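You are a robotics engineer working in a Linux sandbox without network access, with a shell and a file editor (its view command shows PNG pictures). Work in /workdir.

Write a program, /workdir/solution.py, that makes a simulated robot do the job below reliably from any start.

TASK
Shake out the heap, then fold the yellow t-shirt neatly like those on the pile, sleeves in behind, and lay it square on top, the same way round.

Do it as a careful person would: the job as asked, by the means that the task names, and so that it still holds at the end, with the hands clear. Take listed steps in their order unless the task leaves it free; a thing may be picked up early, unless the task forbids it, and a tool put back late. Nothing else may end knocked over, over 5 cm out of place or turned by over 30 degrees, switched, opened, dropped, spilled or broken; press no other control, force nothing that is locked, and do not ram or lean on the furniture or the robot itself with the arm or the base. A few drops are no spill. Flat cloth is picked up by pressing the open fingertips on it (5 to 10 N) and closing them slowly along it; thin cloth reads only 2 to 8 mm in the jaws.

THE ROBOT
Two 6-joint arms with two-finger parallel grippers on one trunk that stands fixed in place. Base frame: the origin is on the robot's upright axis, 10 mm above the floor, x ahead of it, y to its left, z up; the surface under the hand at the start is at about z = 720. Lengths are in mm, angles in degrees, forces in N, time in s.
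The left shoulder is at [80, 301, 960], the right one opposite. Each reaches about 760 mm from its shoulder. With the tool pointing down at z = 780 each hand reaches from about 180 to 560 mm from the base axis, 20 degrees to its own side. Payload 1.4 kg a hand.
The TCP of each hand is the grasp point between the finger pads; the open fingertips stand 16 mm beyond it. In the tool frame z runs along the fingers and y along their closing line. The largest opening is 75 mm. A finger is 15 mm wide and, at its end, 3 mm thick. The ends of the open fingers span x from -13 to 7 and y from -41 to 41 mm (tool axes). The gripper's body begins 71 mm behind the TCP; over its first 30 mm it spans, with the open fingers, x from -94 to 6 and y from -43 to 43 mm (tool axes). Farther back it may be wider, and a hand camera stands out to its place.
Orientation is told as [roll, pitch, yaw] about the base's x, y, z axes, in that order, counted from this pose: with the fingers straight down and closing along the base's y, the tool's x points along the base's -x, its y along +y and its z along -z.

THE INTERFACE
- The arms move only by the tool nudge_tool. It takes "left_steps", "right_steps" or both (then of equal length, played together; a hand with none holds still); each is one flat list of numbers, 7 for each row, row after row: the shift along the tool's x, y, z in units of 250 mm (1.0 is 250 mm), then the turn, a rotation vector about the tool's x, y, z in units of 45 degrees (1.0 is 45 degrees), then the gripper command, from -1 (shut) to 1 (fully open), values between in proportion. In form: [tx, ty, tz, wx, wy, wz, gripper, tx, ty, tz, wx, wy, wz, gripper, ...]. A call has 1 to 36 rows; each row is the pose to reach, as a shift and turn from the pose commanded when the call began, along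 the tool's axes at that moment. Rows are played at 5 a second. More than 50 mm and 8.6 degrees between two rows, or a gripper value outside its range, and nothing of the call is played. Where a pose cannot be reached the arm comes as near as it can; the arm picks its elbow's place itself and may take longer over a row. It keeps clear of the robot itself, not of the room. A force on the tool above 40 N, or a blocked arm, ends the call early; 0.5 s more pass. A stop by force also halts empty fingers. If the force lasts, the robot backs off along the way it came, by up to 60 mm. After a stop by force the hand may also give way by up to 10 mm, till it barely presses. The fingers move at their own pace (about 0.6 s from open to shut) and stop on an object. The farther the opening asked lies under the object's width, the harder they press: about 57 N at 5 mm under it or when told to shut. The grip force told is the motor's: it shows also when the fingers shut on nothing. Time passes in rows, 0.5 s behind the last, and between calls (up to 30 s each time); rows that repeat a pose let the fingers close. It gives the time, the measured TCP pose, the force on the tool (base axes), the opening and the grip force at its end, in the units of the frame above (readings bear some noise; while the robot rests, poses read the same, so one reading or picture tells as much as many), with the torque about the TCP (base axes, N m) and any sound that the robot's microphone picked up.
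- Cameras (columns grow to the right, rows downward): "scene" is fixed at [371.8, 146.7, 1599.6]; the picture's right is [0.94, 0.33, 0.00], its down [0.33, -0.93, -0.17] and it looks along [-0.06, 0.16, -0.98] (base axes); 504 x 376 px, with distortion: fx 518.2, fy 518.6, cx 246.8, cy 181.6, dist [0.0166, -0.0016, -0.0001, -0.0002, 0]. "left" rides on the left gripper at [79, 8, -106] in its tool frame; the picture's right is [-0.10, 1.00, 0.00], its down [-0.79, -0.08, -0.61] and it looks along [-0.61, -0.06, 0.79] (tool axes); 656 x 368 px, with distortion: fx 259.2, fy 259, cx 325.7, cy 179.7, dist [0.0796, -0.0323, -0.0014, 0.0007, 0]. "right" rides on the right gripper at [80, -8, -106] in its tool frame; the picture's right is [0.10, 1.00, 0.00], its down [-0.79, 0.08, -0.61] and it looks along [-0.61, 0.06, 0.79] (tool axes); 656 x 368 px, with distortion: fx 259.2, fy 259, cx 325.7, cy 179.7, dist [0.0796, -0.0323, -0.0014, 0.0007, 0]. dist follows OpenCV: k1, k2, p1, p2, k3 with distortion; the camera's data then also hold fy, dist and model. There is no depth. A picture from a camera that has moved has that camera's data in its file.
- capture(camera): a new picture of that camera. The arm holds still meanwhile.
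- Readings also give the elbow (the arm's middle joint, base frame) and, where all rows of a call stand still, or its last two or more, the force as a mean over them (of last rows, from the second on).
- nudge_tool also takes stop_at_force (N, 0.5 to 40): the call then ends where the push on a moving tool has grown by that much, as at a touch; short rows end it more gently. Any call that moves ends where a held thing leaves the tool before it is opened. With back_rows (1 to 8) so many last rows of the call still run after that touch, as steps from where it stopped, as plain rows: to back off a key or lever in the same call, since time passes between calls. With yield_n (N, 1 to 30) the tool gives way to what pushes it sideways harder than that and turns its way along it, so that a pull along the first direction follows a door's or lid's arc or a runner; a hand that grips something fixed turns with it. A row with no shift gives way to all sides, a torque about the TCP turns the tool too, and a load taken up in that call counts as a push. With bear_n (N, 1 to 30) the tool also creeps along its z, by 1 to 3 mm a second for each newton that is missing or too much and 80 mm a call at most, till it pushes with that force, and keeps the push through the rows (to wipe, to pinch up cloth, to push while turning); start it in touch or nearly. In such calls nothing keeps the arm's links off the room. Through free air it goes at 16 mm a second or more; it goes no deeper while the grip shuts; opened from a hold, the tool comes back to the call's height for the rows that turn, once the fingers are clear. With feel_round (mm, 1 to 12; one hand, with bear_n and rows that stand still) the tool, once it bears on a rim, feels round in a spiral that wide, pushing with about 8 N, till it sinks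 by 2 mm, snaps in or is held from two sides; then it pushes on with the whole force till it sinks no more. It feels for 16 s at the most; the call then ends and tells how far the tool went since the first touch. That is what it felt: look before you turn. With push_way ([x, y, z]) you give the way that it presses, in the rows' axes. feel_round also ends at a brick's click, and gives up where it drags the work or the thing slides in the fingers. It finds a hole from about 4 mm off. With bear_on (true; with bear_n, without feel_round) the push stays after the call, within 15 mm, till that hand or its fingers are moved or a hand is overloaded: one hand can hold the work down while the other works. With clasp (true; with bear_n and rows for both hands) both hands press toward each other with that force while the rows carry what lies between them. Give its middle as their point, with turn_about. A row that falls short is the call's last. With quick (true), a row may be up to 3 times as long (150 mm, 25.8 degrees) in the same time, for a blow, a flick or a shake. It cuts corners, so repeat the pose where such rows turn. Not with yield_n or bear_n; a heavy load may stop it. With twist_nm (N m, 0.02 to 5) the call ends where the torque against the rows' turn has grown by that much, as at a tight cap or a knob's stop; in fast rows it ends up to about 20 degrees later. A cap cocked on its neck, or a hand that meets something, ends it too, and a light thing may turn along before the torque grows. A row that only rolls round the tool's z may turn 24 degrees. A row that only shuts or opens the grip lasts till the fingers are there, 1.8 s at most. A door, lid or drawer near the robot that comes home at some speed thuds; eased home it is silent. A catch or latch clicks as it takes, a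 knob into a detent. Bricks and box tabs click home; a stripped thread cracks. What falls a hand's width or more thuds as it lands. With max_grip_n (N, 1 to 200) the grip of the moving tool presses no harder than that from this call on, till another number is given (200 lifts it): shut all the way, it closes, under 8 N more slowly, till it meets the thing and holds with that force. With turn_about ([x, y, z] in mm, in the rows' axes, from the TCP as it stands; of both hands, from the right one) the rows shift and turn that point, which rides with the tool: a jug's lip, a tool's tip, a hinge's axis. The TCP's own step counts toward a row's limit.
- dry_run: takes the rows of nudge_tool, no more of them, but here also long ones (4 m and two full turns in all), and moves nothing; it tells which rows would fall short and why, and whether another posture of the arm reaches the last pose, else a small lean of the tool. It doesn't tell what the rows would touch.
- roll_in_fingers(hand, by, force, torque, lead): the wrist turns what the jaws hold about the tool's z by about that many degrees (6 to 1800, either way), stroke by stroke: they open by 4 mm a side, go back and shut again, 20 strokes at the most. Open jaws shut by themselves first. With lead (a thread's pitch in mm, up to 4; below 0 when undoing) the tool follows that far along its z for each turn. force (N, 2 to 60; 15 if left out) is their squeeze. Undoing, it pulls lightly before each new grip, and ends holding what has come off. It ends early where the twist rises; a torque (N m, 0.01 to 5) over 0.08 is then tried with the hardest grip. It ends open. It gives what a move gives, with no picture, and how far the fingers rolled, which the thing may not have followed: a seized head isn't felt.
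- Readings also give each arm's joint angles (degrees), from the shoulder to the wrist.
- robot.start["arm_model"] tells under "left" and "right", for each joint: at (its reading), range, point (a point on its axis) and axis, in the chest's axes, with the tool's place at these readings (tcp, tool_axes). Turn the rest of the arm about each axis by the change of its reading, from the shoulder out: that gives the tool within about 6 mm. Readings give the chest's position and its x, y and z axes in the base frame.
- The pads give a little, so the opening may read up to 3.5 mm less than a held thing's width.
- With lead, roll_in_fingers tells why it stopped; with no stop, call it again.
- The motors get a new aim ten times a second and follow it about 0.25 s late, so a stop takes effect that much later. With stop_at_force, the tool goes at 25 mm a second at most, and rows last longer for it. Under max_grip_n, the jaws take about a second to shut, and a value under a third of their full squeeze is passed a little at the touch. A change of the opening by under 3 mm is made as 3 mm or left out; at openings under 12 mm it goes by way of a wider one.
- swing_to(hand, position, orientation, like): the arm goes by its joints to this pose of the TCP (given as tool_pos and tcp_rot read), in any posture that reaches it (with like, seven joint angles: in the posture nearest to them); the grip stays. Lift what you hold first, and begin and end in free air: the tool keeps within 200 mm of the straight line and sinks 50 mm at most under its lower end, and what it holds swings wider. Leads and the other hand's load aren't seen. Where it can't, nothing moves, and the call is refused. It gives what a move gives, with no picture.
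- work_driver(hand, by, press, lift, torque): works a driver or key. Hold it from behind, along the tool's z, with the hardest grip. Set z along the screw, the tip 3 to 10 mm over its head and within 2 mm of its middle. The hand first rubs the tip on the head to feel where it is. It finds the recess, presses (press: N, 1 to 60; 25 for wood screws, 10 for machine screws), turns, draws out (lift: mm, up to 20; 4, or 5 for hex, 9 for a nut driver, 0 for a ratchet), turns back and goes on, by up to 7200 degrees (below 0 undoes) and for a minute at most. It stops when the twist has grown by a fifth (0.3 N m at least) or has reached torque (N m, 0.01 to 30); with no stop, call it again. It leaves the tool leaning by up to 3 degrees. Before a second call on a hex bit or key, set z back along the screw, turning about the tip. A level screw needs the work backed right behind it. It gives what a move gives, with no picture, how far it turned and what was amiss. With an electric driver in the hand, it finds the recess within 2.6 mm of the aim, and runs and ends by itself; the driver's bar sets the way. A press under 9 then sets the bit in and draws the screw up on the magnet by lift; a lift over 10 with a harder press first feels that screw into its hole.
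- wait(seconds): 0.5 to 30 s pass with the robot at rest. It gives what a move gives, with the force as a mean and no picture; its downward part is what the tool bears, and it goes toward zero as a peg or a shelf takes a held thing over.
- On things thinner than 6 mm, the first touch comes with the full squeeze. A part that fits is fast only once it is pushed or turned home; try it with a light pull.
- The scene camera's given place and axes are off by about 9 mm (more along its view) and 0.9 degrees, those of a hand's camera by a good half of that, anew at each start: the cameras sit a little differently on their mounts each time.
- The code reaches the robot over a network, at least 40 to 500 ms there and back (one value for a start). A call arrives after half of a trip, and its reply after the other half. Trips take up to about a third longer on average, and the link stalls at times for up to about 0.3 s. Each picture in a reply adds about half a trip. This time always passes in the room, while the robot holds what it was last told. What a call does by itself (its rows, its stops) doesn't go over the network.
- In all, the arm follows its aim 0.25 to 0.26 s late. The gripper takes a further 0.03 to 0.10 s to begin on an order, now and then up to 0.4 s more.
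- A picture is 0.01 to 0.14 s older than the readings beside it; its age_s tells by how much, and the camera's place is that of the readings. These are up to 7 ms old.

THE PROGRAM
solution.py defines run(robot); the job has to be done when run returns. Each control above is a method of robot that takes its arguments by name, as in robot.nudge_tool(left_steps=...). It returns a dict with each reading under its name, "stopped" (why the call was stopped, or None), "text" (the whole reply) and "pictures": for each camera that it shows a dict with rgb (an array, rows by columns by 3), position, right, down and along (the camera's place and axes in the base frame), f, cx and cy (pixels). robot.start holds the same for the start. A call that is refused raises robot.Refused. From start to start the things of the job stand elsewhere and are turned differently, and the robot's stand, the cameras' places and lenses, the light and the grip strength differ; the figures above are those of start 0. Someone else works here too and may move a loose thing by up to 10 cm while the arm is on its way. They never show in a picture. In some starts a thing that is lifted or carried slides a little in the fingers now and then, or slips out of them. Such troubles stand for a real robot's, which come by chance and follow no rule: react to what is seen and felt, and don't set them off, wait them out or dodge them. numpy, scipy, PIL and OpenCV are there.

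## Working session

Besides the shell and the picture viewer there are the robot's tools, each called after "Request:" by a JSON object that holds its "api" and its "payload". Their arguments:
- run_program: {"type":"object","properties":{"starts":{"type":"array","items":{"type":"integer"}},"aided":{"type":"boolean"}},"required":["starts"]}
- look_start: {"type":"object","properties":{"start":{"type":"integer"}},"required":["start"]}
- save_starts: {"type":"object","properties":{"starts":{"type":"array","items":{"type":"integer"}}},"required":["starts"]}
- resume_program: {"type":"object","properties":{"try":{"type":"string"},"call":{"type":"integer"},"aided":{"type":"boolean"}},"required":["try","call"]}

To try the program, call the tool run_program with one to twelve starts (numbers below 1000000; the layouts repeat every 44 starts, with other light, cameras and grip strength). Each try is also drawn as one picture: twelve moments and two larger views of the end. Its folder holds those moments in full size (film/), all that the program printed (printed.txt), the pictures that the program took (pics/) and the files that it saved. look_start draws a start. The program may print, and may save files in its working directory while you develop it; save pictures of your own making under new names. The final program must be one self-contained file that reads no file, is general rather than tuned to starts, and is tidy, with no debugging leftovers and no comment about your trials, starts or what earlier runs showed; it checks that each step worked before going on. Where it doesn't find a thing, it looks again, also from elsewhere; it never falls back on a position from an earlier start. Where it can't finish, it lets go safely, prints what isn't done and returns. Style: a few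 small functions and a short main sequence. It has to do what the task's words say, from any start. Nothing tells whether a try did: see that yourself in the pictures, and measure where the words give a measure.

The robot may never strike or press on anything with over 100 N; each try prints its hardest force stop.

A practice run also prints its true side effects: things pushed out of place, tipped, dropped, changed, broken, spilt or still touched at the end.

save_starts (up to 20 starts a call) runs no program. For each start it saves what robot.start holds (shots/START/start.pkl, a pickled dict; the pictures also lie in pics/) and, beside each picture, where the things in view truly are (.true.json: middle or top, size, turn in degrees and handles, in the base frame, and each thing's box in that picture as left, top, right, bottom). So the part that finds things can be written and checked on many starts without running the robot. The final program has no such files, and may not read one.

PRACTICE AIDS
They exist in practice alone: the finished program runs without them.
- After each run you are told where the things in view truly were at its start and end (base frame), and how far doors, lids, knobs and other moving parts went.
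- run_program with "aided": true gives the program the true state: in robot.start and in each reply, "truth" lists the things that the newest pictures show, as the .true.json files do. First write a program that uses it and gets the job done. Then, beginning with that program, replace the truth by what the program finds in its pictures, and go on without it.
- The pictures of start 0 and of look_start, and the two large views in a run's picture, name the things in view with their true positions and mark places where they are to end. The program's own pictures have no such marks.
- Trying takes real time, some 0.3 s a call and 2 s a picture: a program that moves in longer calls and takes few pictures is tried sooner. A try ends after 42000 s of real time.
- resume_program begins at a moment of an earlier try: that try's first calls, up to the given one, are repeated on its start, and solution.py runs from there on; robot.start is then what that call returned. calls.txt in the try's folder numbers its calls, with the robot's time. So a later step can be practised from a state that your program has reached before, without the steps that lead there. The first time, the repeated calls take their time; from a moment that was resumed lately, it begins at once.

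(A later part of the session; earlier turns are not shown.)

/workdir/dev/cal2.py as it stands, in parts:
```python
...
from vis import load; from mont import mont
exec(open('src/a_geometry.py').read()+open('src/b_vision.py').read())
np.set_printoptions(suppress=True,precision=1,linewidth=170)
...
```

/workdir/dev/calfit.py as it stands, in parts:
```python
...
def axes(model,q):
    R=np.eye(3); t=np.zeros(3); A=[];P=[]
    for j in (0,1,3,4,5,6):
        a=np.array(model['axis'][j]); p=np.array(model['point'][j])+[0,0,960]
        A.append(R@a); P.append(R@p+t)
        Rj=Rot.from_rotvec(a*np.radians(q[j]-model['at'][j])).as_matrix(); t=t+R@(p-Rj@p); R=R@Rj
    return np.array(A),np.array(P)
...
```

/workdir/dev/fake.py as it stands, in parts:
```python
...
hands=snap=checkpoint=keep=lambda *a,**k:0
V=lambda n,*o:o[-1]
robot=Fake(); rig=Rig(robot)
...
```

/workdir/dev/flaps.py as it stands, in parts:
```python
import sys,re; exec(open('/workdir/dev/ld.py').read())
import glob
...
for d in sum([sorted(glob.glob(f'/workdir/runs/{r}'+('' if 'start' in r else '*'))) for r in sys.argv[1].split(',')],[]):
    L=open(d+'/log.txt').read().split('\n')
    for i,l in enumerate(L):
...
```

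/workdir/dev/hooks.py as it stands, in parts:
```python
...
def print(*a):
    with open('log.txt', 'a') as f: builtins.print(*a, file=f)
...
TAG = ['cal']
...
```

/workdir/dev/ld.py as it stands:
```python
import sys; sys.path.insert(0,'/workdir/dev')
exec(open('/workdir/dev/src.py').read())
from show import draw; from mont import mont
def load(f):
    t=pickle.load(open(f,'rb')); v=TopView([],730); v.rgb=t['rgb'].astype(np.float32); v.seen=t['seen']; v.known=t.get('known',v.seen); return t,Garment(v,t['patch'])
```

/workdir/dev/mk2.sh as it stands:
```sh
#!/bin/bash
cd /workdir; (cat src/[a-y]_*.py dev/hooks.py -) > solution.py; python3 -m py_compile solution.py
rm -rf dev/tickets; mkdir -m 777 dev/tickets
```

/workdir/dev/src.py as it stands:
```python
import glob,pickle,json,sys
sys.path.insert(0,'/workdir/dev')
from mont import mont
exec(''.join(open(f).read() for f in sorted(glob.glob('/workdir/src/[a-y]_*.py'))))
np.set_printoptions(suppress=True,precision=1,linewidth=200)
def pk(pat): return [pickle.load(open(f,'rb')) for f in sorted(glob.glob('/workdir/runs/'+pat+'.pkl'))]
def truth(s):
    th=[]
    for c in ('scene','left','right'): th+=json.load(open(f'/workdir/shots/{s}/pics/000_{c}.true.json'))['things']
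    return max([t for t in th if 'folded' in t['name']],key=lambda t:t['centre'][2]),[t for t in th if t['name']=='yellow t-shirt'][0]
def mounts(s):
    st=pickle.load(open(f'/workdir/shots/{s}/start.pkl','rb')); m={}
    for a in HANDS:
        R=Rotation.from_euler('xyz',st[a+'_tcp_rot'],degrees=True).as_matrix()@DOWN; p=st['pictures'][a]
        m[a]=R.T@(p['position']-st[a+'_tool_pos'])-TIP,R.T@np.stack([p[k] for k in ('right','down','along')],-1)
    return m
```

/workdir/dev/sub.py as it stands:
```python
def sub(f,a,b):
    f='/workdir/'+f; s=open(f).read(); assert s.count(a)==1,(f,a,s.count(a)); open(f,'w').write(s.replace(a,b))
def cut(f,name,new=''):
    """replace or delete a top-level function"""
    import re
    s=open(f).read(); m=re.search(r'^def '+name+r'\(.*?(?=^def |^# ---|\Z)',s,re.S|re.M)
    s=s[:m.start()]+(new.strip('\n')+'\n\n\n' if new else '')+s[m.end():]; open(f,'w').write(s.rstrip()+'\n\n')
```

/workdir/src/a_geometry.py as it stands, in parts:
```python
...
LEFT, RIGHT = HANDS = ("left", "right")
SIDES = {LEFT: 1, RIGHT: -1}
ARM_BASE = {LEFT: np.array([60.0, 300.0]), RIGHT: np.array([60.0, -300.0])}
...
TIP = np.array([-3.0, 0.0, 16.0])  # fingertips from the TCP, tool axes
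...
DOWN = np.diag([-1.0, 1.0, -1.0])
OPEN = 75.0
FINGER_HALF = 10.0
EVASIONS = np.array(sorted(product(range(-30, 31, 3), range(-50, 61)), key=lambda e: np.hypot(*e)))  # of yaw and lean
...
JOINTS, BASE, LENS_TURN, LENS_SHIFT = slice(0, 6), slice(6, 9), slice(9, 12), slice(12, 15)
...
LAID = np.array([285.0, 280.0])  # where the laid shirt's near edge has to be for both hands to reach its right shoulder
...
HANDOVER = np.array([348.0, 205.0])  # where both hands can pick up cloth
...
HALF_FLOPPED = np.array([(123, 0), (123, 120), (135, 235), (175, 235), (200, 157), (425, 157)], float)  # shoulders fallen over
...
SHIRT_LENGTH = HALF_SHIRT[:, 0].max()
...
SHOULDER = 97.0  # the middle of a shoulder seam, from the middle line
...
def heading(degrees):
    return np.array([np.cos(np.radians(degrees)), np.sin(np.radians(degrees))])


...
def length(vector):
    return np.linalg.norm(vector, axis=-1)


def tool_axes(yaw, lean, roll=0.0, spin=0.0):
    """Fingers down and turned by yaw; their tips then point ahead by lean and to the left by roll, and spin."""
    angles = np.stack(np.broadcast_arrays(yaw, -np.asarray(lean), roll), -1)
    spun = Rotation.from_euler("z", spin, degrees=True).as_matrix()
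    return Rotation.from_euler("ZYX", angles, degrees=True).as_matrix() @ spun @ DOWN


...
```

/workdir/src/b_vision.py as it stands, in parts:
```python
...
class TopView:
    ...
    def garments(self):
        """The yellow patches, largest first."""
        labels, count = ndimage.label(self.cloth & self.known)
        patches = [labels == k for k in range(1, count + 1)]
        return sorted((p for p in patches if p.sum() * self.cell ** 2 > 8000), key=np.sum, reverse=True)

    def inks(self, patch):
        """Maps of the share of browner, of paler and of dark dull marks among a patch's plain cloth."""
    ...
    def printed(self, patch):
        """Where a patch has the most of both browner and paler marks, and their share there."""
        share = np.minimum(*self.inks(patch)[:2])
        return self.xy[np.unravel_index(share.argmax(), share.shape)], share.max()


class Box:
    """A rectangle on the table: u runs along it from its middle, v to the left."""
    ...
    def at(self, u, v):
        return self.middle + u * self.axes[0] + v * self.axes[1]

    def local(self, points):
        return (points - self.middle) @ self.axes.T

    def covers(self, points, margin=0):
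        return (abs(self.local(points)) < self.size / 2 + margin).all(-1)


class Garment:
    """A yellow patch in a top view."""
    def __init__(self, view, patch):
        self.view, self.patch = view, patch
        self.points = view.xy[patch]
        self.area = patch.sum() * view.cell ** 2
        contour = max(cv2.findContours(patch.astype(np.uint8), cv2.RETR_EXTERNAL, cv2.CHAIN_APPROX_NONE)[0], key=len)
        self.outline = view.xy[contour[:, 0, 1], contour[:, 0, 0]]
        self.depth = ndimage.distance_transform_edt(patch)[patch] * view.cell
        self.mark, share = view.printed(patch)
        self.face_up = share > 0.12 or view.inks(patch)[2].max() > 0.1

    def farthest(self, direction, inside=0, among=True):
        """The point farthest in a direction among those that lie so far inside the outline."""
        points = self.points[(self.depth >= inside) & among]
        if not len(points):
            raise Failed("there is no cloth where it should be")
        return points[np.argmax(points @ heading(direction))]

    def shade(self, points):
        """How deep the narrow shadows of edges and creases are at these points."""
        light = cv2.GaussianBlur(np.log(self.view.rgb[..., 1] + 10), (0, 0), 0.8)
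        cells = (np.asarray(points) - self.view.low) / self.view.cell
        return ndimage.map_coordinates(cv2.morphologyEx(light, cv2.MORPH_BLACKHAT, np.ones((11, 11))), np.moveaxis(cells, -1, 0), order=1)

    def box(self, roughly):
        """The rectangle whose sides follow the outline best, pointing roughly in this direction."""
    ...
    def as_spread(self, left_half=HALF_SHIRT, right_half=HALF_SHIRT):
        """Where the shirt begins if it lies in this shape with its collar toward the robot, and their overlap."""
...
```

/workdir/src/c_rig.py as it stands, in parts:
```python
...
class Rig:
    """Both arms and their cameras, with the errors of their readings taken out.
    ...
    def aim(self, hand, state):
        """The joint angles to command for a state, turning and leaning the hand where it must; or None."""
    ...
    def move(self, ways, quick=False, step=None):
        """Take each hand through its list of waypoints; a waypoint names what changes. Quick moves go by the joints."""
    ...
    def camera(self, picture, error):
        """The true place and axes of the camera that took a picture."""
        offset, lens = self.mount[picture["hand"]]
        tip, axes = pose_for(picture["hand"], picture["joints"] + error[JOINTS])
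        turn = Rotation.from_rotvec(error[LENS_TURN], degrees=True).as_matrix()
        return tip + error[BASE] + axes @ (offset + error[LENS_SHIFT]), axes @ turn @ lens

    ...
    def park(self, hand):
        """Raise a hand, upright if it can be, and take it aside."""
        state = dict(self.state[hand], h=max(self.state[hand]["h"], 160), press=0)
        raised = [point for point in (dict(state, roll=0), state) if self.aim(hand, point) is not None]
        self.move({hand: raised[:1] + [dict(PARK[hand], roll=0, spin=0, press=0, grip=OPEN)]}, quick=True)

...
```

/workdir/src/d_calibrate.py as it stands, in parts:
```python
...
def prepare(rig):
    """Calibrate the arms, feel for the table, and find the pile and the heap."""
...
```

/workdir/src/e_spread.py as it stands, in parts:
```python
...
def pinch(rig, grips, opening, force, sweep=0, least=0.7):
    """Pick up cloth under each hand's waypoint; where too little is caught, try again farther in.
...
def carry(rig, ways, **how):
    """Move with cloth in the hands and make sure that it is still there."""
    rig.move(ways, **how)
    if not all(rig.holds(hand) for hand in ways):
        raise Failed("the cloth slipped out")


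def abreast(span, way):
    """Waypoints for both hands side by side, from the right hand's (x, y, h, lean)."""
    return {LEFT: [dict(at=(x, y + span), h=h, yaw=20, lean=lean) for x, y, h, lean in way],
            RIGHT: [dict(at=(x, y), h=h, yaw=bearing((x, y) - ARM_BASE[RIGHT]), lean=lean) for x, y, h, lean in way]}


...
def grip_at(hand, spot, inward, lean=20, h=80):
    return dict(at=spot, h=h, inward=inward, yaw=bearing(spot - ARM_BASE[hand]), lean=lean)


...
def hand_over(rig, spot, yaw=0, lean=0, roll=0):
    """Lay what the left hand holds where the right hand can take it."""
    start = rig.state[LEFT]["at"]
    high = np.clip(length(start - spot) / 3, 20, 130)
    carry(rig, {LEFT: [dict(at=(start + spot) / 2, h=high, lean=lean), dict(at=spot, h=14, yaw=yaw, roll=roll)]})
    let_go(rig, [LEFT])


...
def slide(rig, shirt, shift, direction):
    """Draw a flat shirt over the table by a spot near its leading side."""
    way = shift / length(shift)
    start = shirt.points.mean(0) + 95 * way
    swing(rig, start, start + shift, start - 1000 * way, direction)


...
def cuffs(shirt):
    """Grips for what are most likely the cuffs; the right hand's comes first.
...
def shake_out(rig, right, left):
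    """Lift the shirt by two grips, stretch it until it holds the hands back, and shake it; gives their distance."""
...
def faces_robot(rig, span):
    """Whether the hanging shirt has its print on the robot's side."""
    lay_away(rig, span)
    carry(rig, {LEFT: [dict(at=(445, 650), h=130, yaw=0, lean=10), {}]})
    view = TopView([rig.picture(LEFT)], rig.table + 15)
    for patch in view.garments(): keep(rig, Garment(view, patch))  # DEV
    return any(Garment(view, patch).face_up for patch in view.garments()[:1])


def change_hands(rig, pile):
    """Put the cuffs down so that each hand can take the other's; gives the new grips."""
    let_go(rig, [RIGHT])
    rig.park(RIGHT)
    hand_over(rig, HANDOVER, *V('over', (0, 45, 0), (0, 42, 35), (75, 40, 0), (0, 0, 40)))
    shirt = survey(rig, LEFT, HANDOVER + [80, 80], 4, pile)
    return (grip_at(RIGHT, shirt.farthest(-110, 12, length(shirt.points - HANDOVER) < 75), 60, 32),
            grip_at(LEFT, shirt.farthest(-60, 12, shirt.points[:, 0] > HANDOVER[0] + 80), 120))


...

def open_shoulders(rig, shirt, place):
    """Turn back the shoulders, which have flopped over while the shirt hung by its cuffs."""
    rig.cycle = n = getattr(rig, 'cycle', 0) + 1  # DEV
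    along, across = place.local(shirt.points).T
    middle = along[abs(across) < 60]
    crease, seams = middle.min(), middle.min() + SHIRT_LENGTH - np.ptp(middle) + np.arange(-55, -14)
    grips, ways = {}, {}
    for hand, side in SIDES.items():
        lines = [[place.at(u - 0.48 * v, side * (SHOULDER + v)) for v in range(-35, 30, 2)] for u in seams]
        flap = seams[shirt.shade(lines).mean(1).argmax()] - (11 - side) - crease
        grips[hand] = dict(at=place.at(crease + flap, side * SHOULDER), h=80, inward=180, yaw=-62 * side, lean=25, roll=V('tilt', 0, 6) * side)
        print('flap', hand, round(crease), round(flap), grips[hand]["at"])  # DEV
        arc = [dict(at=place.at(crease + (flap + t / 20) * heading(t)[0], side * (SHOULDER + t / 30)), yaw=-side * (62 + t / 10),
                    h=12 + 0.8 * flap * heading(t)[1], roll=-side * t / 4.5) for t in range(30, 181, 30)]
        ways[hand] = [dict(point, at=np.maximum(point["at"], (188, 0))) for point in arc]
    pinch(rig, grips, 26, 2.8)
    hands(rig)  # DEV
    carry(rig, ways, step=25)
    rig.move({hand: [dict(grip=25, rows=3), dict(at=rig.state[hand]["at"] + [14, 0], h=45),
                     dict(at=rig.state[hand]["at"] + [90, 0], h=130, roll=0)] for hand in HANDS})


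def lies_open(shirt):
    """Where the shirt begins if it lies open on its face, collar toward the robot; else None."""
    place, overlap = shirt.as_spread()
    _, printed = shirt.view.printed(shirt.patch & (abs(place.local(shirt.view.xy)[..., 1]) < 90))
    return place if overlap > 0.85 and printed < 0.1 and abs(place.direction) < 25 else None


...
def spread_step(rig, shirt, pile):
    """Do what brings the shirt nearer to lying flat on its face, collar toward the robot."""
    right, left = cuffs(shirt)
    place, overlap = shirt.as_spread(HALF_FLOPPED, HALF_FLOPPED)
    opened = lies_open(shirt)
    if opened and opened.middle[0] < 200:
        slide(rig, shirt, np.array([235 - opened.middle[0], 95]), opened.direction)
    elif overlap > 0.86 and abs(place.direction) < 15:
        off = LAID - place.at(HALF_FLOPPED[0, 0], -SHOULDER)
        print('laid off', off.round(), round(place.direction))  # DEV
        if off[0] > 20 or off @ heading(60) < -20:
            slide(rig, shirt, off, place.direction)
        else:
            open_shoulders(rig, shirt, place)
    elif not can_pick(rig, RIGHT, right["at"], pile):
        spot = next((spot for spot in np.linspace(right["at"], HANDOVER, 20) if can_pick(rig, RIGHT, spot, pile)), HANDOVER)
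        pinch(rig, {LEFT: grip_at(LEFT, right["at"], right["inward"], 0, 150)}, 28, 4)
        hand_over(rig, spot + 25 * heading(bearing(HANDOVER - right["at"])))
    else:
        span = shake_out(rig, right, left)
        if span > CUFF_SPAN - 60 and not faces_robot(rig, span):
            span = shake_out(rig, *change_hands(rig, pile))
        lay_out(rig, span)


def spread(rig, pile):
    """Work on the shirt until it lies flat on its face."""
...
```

View /workdir/view/a.png

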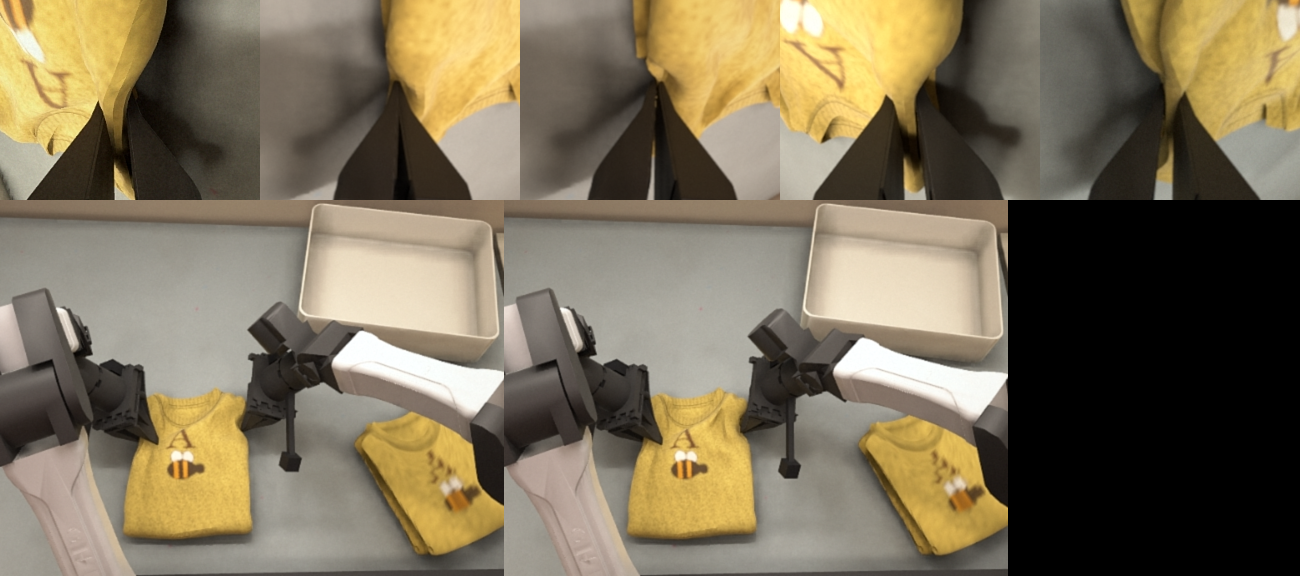

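```bash
cd /workdir
cat dev/flaps.py; cat > /tmp/f.py <<'E'
exec(open('dev/ld.py').read())
import glob,re
ims=[]
for d in sorted(glob.glob('runs/09[45]_*')):
    L=open(d+'/log.txt').read()
    for m in re.finditer(r'\[(\d+)\] survey spread[^\n]*\n(?:[^\[][^\n]*\n){0,4}?flap left',L):
        t,shirt=load(f'{d}/{int(m[1]):03d}_spread.top')
        place,_=shirt.as_spread(HALF_FLOPPED,HALF_FLOPPED)
        along, across = place.local(shirt.points).T
        middle = along[abs(across) < 60]
        crease, seams = middle.min(), middle.min() + SHIRT_LENGTH - np.ptp(middle) + np.arange(-55, 0)
        uu,vv=np.meshgrid(crease+np.arange(135,35,-1.),np.arange(160,-160,-1.),indexing='ij')
        P=(place.middle+uu[...,None]*place.axes[0]+vv[...,None]*place.axes[1]-shirt.view.low)/2
        im=cv2.remap(t['rgb'],P[...,::-1].astype(np.float32),None,cv2.INTER_CUBIC)[...,::-1].copy()
        o=d[5:].replace('_start','/')
        for hand, side in SIDES.items():
            lines = [[place.at(u - 0.48 * v, side * (SHOULDER + v)) for v in range(-35, 30, 2)] for u in seams]
            s=shirt.shade(lines).mean(1)
            k=s[:41].argmax(); cv2.circle(im,(int(160-side*SHOULDER),int(135-seams[k]+crease)),2,(255,0,0),-1)
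            pk=[(i-55,round(s[i]*100)) for i in range(1,54) if s[i]>s[i-1] and s[i]>=s[i+1] and s[i]>.35*s.max()]
            o+=f' {hand[0]} {pk}'
        print(o.replace(', ',','))
        cv2.putText(im,d[5:],(3,14),0,.45,(255,0,255)); ims.append(im)
while len(ims)%4: ims.append(ims[0]*0)
cv2.imwrite('view/a.png',np.vstack([np.hstack(ims[i:i+4]) for i in range(0,len(ims),4)]))
E
python3 /tmp/f.py
```

```text
import sys,re; exec(open('/workdir/dev/ld.py').read())
import glob
ims=[[],[]];lab=[]
for d in sum([sorted(glob.glob(f'/workdir/runs/{r}'+('' if 'start' in r else '*'))) for r in sys.argv[1].split(',')],[]):
    L=open(d+'/log.txt').read().split('\n')
    for i,l in enumerate(L):
        if l.startswith('flap left'):
            n=int([x for x in L[:i] if x.startswith('CHECKPOINT')][-1].split()[-1]); t,g=load(f'{d}/{n:03d}_spread.top')
            P=[np.array(re.findall(r'[-\d.]+',x.split('[')[1]),float) for x in L[i:i+3] if x.startswith('flap')]
            for p in P: cv2.circle(t['rgb'],tuple(((p-t['low'])/t['cell']).round().astype(int)[::-1].tolist()),1,(0,0,255),-1)
            y=(P[0][1]+P[1][1])/2; ims[0].append(draw(t,[250,450,y-250,y+249.9],1.35))
            nx=[f for f in sorted(glob.glob(d+'/*_spread.top')) if int(f.split('/')[-1][:3])>n]
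            ims[1].append(draw(load(nx[0])[0],[130,400,y-250,y+249.9],1.35) if nx else ims[0][-1])
            gs=[re.findall(r' g([\d.]+)',x) for x in L[i+2:i+8] if ' g' in x]
            lab.append(d.split('/')[-1].replace('_start','/')+' '+' '.join('/'.join(x) for x in gs[1:4] if float(x[0])<15))
A=[np.vstack([a,b[:,:a.shape[1]]]) for a,b in zip(*ims)]
cv2.imwrite('/workdir/view/a.png',mont(A,int(sys.argv[2]),lab))
094/10 l [(-40,9),(-21,19)] r [(-17,12)]
094/12 l [(-20,18)] r [(-50,9),(-36,7),(-11,14)]
094/13 l [(-28,22)] r [(-10,15)]
094/14 l [(-24,16)] r [(-6,19)]
094/16 l [(-30,16)] r [(-12,18)]
094/18 l [(-23,17)] r [(-52,9),(-45,9),(-14,18)]
094/19 l [(-20,15)] r [(-41,6),(-15,16)]
094/6 l [(-22,16)] r [(-19,19)]
094/7 l [(-47,22)] r [(-12,24)]
094/8 l [(-16,20)] r [(-10,19)]
094/9 l [(-23,15)] r [(-54,17),(-23,18)]
095/46 l [(-29,16)] r [(-10,21)]
095/51 l [(-51,14)] r [(-28,16)]
095/52 l [(-18,16)] r [(-14,17)]
095/53 l [(-50,17)] r [(-20,17)]
095/54 l [(-53,31),(-31,17)] r [(-48,5),(-8,13)]
095/56 l [(-34,12)] r [(-13,12)]
095/57 l [] r [(-40,11),(-19,14)]
095/58 l [(-54,28)] r [(-52,11),(-16,19)]
095/60 l [(-37,19)] r [(-51,8),(-25,18)]
095/62 l [(-18,16)] r [(-19,20)]
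095/63 l [(-49,2),(-41,2),(-25,2),(-18,2)] r [(-49,3),(-44,3),(-31,2),(-20,3),(-13,3)]
```

View /workdir/view/a.png

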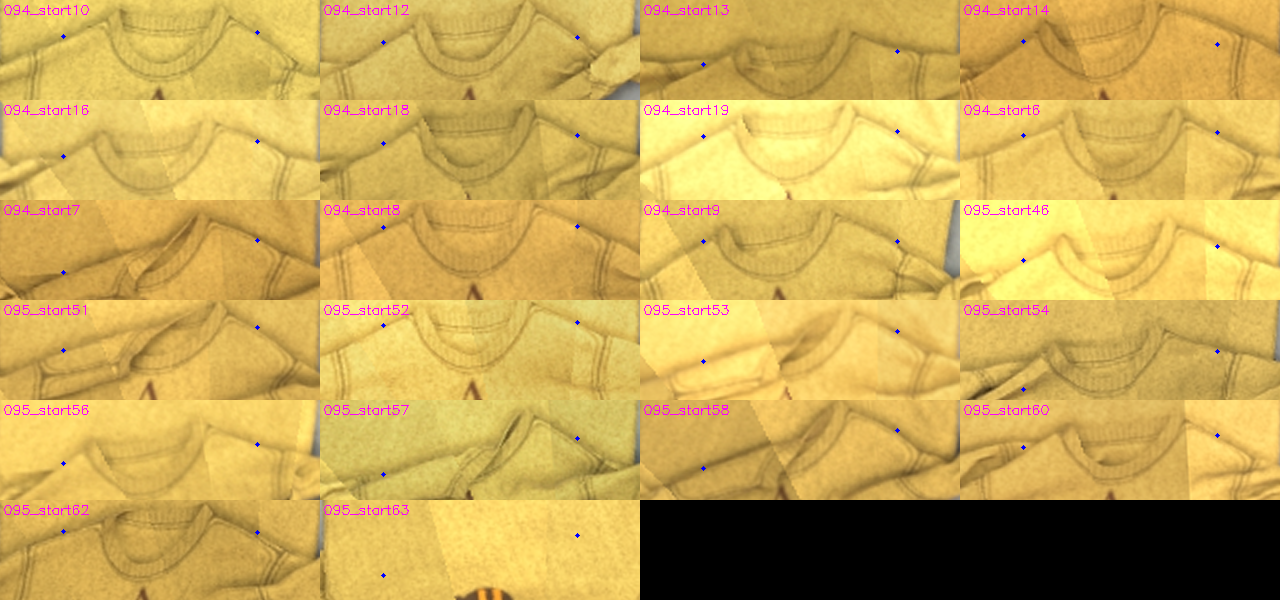

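```bash
cd /workdir && cat dev/sub.py && python3 - <<'E'
exec(open('dev/sub.py').read())
sub('b_vision','''        self.mark, share = view.printed(patch)
        self.face_up = share > 0.12 or view.inks(patch)[2].max() > 0.1
''','''        self.mark, _ = view.printed(patch)

    def shows_print(self, box):
        """Whether the print is to be seen on the part that lies within a box."""
        part = self.patch & box.covers(self.view.xy)
        return part.any() and sum(marks.max() for marks in self.view.inks(part)[1:]) > 0.2
''')
sub('e_spread','''    return any(Garment(view, patch).face_up for patch in view.garments()[:1])''','''    body = Box((rig.state[LEFT]["at"] + rig.state[RIGHT]["at"]) / 2 - [0, 30], 0, (400, 240))
    return any(Garment(view, patch).shows_print(body) for patch in view.garments()[:1])''')
sub('e_spread','''    _, printed = shirt.view.printed(shirt.patch & (abs(place.local(shirt.view.xy)[..., 1]) < 90))
    return place if overlap > 0.85 and printed < 0.1 and abs(place.direction) < 25 else None''','''    face_up = shirt.shows_print(Box(place.at(170, 0), place.direction, (220, 160)))
    return place if overlap > 0.85 and not face_up and abs(place.direction) < 25 else None''')
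cut('e_spread','open_shoulders','''def flopped_shoulders(shirt):
    """For a shirt laid out with its shoulders fallen over on top: their crease, and how far beyond it each hand takes hold."""
    place, overlap = shirt.as_spread(HALF_FLOPPED, HALF_FLOPPED)
    if overlap < 0.86 or abs(place.direction) > 15:
        return None, None
    along, across = place.local(shirt.points).T
    middle = along[abs(across) < 60]
    crease, short = Box(place.at(middle.min(), 0), place.direction), np.arange(2, 56)
    seams = SHIRT_LENGTH - np.ptp(middle) - short
    shades = {hand: shirt.shade([[crease.at(u - 0.48 * v, side * (SHOULDER + v)) for v in range(-35, 30, 2)] for u in seams]).mean(1)
              for hand, side in SIDES.items()}
    if np.max(list(shades.values())) < 0.07:
        return None, None
    likely = np.interp(short, (30, 55), (1, 0.3))
    return crease, {hand: seams[np.argmax(shades[hand] * likely)] - (11 - side) for hand, side in SIDES.items()}


def open_shoulders(rig, crease, flaps):
    """Turn back the shoulders, which have flopped over while the shirt hung by its cuffs."""
    rig.cycle = n = getattr(rig, 'cycle', 0) + 1  # DEV
    grips, ways = {}, {}
    for hand, side in SIDES.items():
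        grips[hand] = dict(at=crease.at(flaps[hand], side * SHOULDER), h=80, inward=180, yaw=-62 * side, lean=25, roll=4 * side)
        print('flap', hand, round(flaps[hand]), grips[hand]["at"])  # DEV
        arc = [dict(at=crease.at((flaps[hand] + t / 20) * heading(t)[0], side * (SHOULDER + t / 30)), yaw=-side * (62 + t / 10),
                    h=12 + 0.8 * flaps[hand] * heading(t)[1], roll=-side * t / 4.5) for t in range(30, 181, 30)]
        ways[hand] = [dict(point, at=np.maximum(point["at"], (188, 0))) for point in arc]
    pinch(rig, grips, 26, 2.8)
    hands(rig)  # DEV
    rig.move(ways, step=25)
    rig.move({hand: [dict(grip=25, rows=3), dict(at=rig.state[hand]["at"] + [14, 0], h=45),
                     dict(at=rig.state[hand]["at"] + [90, 0], h=130, roll=0)] for hand in HANDS})
''')
sub('e_spread','''    place, overlap = shirt.as_spread(HALF_FLOPPED, HALF_FLOPPED)
    opened = lies_open(shirt)''','''    crease, flaps = flopped_shoulders(shirt)
    opened = lies_open(shirt)''')
sub('e_spread','''    elif overlap > 0.86 and abs(place.direction) < 15:
        off = LAID - place.at(HALF_FLOPPED[0, 0], -SHOULDER)
        print('laid off', off.round(), round(place.direction))  # DEV
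        if off[0] > 20 or off @ heading(60) < -20:
            slide(rig, shirt, off, place.direction)
        else:
            open_shoulders(rig, shirt, place)''','''    elif crease:
        off = LAID - crease.at(0, -SHOULDER)
        print('laid off', off.round(), round(crease.direction), length(crease.at(flaps[RIGHT], -SHOULDER) - ARM_BASE[RIGHT]).round())  # DEV
        if off[0] > 20 or length(crease.at(flaps[RIGHT], -SHOULDER) - ARM_BASE[RIGHT] - rig.error[RIGHT][BASE][:2]) > 668:
            slide(rig, shirt, off - [0, 10], crease.direction)
        else:
            open_shoulders(rig, crease, flaps)''')
E
python3 dev/fake.py <<'E'
robot.verbose=0
for roll in (0,-4,-6):
  for e in ([0,0,0,0,0,0],[0.1,-.2,-.5,5.8,-1.1,.6],[0,0,0,-5,0,0]):
    rig.error[RIGHT][:6]=e
    for tb in (718,738):
        rig.table=tb
        print(roll,e[3],tb,max(r for r in range(600,720,2) if all(rig.aim(RIGHT,dict(at=ARM_BASE[RIGHT]+r*heading(61.5),h=1,yaw=62,lean=25,roll=roll,spin=0,grip=g,press=3)) is not None for g in (0,26))),end=' | ')
  print()
E
grep -h 'flap right' runs/09[345]*/log.txt | python3 -c "
import sys,re,numpy as np
print(sorted(int(np.hypot(*(np.array(re.findall(r'[\d.]+',l.split('[')[1]),float)-[60,-300]))) for l in sys.stdin))"
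```

```text
def sub(f,a,b):
    f='/workdir/'+f; s=open(f).read(); assert s.count(a)==1,(f,a,s.count(a)); open(f,'w').write(s.replace(a,b))
def cut(f,name,new=''):
    """replace or delete a top-level function"""
    import re
    s=open(f).read(); m=re.search(r'^def '+name+r'\(.*?(?=^def |^# ---|\Z)',s,re.S|re.M)
    s=s[:m.start()]+(new.strip('\n')+'\n\n\n' if new else '')+s[m.end():]; open(f,'w').write(s.rstrip()+'\n\n')
0 0 718 676 | 0 0 738 676 | 0 5.8 718 676 | 0 5.8 738 678 | 0 -5 718 676 | 0 -5 738 676 | 
-4 0 718 676 | -4 0 738 678 | -4 5.8 718 678 | -4 5.8 738 678 | -4 -5 718 676 | -4 -5 738 678 | 
-6 0 718 678 | -6 0 738 678 | -6 5.8 718 678 | -6 5.8 738 678 | -6 -5 718 678 | -6 -5 738 678 | 
[609, 632, 636, 639, 642, 643, 645, 645, 645, 647, 648, 649, 649, 649, 650, 650, 651, 652, 652, 653, 656, 656, 659, 659, 660, 660, 660, 662, 663, 672, 678]Traceback (most recent call last):
  File "<stdin>", line 2, in <module>
  File "<string>", line 2, in sub
FileNotFoundError: [Errno 2] No such file or directory: '/workdir/b_vision'
```

```bash
cd /workdir && cat > dev/sub.py <<'E'
def _p(f): return '/workdir/'+(f if '/' in f else f'src/{f}.py')
def sub(f,a,b):
    f=_p(f); s=open(f).read(); assert s.count(a)==1,(f,a,s.count(a)); open(f,'w').write(s.replace(a,b))
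def cut(f,name,new=''):
    """replace or delete a top-level function"""
    import re
    f=_p(f); s=open(f).read(); m=re.search(r'^def '+name+r'\(.*?(?=^def |^class |^# ---|\Z)',s,re.S|re.M)
    s=s[:m.start()]+(new.strip('\n')+'\n\n\n' if new else '')+s[m.end():]; open(f,'w').write(s.rstrip()+'\n\n')
E
cp -r src src095; python3 - <<'E'
exec(open('dev/sub.py').read())
sub('b_vision','''        self.mark, share = view.printed(patch)
        self.face_up = share > 0.12 or view.inks(patch)[2].max() > 0.1
''','''        self.mark, _ = view.printed(patch)

    def shows_print(self, box):
        """Whether the print is to be seen on the part that lies within a box."""
        part = self.patch & box.covers(self.view.xy)
        return part.any() and sum(marks.max() for marks in self.view.inks(part)[1:]) > 0.2
''')
sub('e_spread','''    return any(Garment(view, patch).face_up for patch in view.garments()[:1])''','''    body = Box((rig.state[LEFT]["at"] + rig.state[RIGHT]["at"]) / 2 - [0, 30], 0, (400, 240))
    return any(Garment(view, patch).shows_print(body) for patch in view.garments()[:1])''')
sub('e_spread','''    _, printed = shirt.view.printed(shirt.patch & (abs(place.local(shirt.view.xy)[..., 1]) < 90))
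    return place if overlap > 0.85 and printed < 0.1 and abs(place.direction) < 25 else None''','''    face_up = shirt.shows_print(Box(place.at(170, 0), place.direction, (220, 160)))
    return place if overlap > 0.85 and not face_up and abs(place.direction) < 25 else None''')
cut('e_spread','open_shoulders','''def flopped_shoulders(shirt):
    """For a shirt laid out with its shoulders fallen over on top: their crease, and how far beyond it each hand takes hold."""
    place, overlap = shirt.as_spread(HALF_FLOPPED, HALF_FLOPPED)
    if overlap < 0.86 or abs(place.direction) > 15:
        return None, None
    along, across = place.local(shirt.points).T
    middle = along[abs(across) < 60]
    crease, short = Box(place.at(middle.min(), 0), place.direction), np.arange(2, 56)
    seams = SHIRT_LENGTH - np.ptp(middle) - short
    shades = {hand: shirt.shade([[crease.at(u - 0.48 * v, side * (SHOULDER + v)) for v in range(-35, 30, 2)] for u in seams]).mean(1)
              for hand, side in SIDES.items()}
    if np.max(list(shades.values())) < 0.07:
        return None, None
    likely = np.interp(short, (30, 55), (1, 0.3))
    return crease, {hand: seams[np.argmax(shades[hand] * likely)] - (11 - side) for hand, side in SIDES.items()}


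def open_shoulders(rig, crease, flaps):
    """Turn back the shoulders, which have flopped over while the shirt hung by its cuffs."""
    rig.cycle = n = getattr(rig, 'cycle', 0) + 1  # DEV
    grips, ways = {}, {}
    for hand, side in SIDES.items():
        grips[hand] = dict(at=crease.at(flaps[hand], side * SHOULDER), h=80, inward=180, yaw=-62 * side, lean=25, roll=4 * side)
        print('flap', hand, round(flaps[hand]), grips[hand]["at"])  # DEV
        arc = [dict(at=crease.at((flaps[hand] + t / 20) * heading(t)[0], side * (SHOULDER + t / 30)), yaw=-side * (62 + t / 10),
                    h=12 + 0.8 * flaps[hand] * heading(t)[1], roll=-side * t / 4.5) for t in range(30, 181, 30)]
        ways[hand] = [dict(point, at=np.maximum(point["at"], (188, 0))) for point in arc]
    pinch(rig, grips, 26, 2.8)
    hands(rig)  # DEV
    rig.move(ways, step=25)
    rig.move({hand: [dict(grip=25, rows=3), dict(at=rig.state[hand]["at"] + [14, 0], h=45),
                     dict(at=rig.state[hand]["at"] + [90, 0], h=130, roll=0)] for hand in HANDS})
''')
sub('e_spread','''    place, overlap = shirt.as_spread(HALF_FLOPPED, HALF_FLOPPED)
    opened = lies_open(shirt)''','''    crease, flaps = flopped_shoulders(shirt)
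    opened = lies_open(shirt)''')
sub('e_spread','''    elif overlap > 0.86 and abs(place.direction) < 15:
        off = LAID - place.at(HALF_FLOPPED[0, 0], -SHOULDER)
        print('laid off', off.round(), round(place.direction))  # DEV
        if off[0] > 20 or off @ heading(60) < -20:
            slide(rig, shirt, off, place.direction)
        else:
            open_shoulders(rig, shirt, place)''','''    elif crease:
        off = LAID - crease.at(0, -SHOULDER)
        print('laid off', off.round(), round(crease.direction), length(crease.at(flaps[RIGHT], -SHOULDER) - ARM_BASE[RIGHT]).round())  # DEV
        if off[0] > 20 or length(crease.at(flaps[RIGHT], -SHOULDER) - ARM_BASE[RIGHT] - rig.error[RIGHT][BASE][:2]) > REACH:
            slide(rig, shirt, off - [0, 10], crease.direction)
        else:
            open_shoulders(rig, crease, flaps)''')
sub('a_geometry','''OPEN = 75.0
''','''REACH = 674.0  # on the table, from an arm's base
OPEN = 75.0
''')
sub('e_spread','''    hand_over(rig, HANDOVER, *V('over', (0, 45, 0), (0, 42, 35), (75, 40, 0), (0, 0, 40)))''','''    hand_over(rig, HANDOVER, V('twist', (0, 0), (-55, 85), (-55, 0))[1], 42)''')
sub('e_spread','''            grip_at(LEFT, shirt.farthest(-60, 12, shirt.points[:, 0] > HANDOVER[0] + 80), 120))''','''            dict(grip_at(LEFT, shirt.farthest(-60, 12, shirt.points[:, 0] > HANDOVER[0] + 80), 120), yaw=-105))''')
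sub('e_spread','''        span = shake_out(rig, right, left)
''','''        span = shake_out(rig, right, dict(left, yaw=left["yaw"] + V('twist', (0, 0), (-55, 85), (-55, 0))[0]))
''')
E
grep -h -A9 -m1 '^span' runs/095_start5[1467]/log.txt | cut -c1-120 | head -12;  grep -h -B6 '^span' runs/095_start5[1467]/log.txt | grep ' g2[78]' | cut -c1-120
python3 dev/fake.py <<'E'
robot.verbose=1
for L,R,yaw in (((490,275),(335,195),-105),((465,250),(345,200),-105),((590,380),(380,270),-47),((560,330),(330,260),-47)):
    robot.verbose=0; rig.park(LEFT); rig.park(RIGHT); robot.verbose=1
    r,l=grip_at(RIGHT,np.array(R,float),60,32),dict(grip_at(LEFT,np.array(L,float),120),yaw=yaw)
    pinch(rig,{LEFT:l,RIGHT:r},28,4)
    carry(rig, {hand: [dict(h=150, lean=42)] + way for hand, way in abreast(220, [(420, 180, 430, 60)]).items()})
    print()
E
```

```text
span 460
[93 t=129 w=277] L [420 638 434] l59 e[ 0 -2 -4] g3.1 R [416 181 439] l66 e[-4  1  0] g2.4 
[94 t=134 w=331] L [498 722  68] l50 e[-2 -3  0] g3.1 R [497 268  71] l57 e[-3  3  3] g2.4 
[95 t=136 w=359] L [445 651 133] l13 e[0 1 1] g3.1 
[96] survey spread area 40576 print 0.030 ([[269, 340], [255, 624], [443, 651], [515, 282], [409, 495]], 0.53, 140)
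[97 t=139 w=388] R [499 266 127] l59 e[-1  1 -1] g35.4 
[98 t=142 w=417] R [ 292 -480  240] l10 e[ 2  0 -2] g74.8 
VAR over (75, 40, 0)
[99 t=148 w=484] L [349 209  21] l40 e[1 4 1] g3.1 
[100 t=150 w=501] L [348 208  79] l40 e[ 0  3 -3] g35.0 
--
span 460
rows 12 gap 76@10 camh 110 camx 239 l [492. 283. 792.] lean 8..20 r [330. 185. 792.] lean 10..32
rows 17 gap 93@0 camh 49 camx 263 l [492. 283. 759.] lean 20..21 r [330. 185. 759.] lean 28..32
rows 23 gap 71@2 camh 106 camx 266 l [ 406.  395. 1174.] lean 26..60 r [ 411.  167. 1173.] lean 34..65

rows 12 gap 56@10 camh 110 camx 245 l [467. 258. 792.] lean 9..20 r [340. 190. 792.] lean 10..32
rows 17 gap 62@0 camh 48 camx 271 l [467. 258. 759.] lean 20..20 r [340. 190. 759.] lean 28..32
rows 24 gap 76@4 camh 106 camx 274 l [ 406.  395. 1174.] lean 26..60 r [ 411.  167. 1173.] lean 34..65

rows 10 gap 28@8 camh 95 camx 276 l [584. 386. 792.] lean 10..20 r [374. 259. 792.] lean 10..40
rows 17 gap 41@0 camh 28 camx 304 l [584. 386. 759.] lean 18..20 r [374. 259. 759.] lean 33..39
rows 15 gap 56@0 camh 97 camx 310 l [ 406.  395. 1174.] lean 26..60 r [ 411.  167. 1173.] lean 38..65

rows 10 gap 27@8 camh 110 camx 252 l [554. 336. 792.] lean 10..20 r [325. 250. 792.] lean 10..33
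rows 17 gap 47@0 camh 44 camx 265 l [554. 336. 759.] lean 18..20 r [325. 250. 759.] lean 28..32
rows 14 gap 60@2 camh 106 camx 268 l [ 406.  395. 1174.] lean 26..60 r [ 411.  167. 1173.] lean 34..65
```

```bash
cd /workdir && dev/mk2.sh <<'E'
def main(robot):
    SEED[0] = str(robot.start['right_tool_pos'])
    rig = Rig(robot); pile = prepare(rig)
    rig.pb = (pile.middle, pile.direction, pile.size); rig.ph = pile.top; TAG[0] = 'spread'
    try: spread(rig, pile)
    except Failed as f: print('Failed', f)
    rig.park(LEFT); rig.move({RIGHT: [dict(at=(340, -200), h=200, yaw=0, lean=15, roll=40)]}, quick=True)
    rng = np.random.default_rng(zlib.crc32(SEED[0].encode())); out = []
    for k in range(25):
        y, h, yaw, lean = rng.uniform(-310, -90), rng.uniform(90, 240), rng.uniform(-30, 32), rng.uniform(0, 30)
        tip0, axes0 = rig.command[RIGHT]; axes = tool_axes(yaw, lean, 40); steps = []; tips = [np.array([x, y, 728 + h]) for x in range(330, 185, -5)]
        for tip in tips: steps += [*axes0.T @ (tip - axes @ TIP - tip0 + axes0 @ TIP) / 250, *Rotation.from_matrix(axes0.T @ axes).as_rotvec(degrees=True) / 45, -1]
        try: r = robot.dry_run(right_steps=[float(v) for v in steps]); out.append((y, h, yaw, lean, r['text']))
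        except robot.Refused as e: out.append((y, h, yaw, lean, 'REF ' + str(e)))
    pickle.dump(out, open('dry.pk', 'wb'))
E
```

```text
(no output)
```

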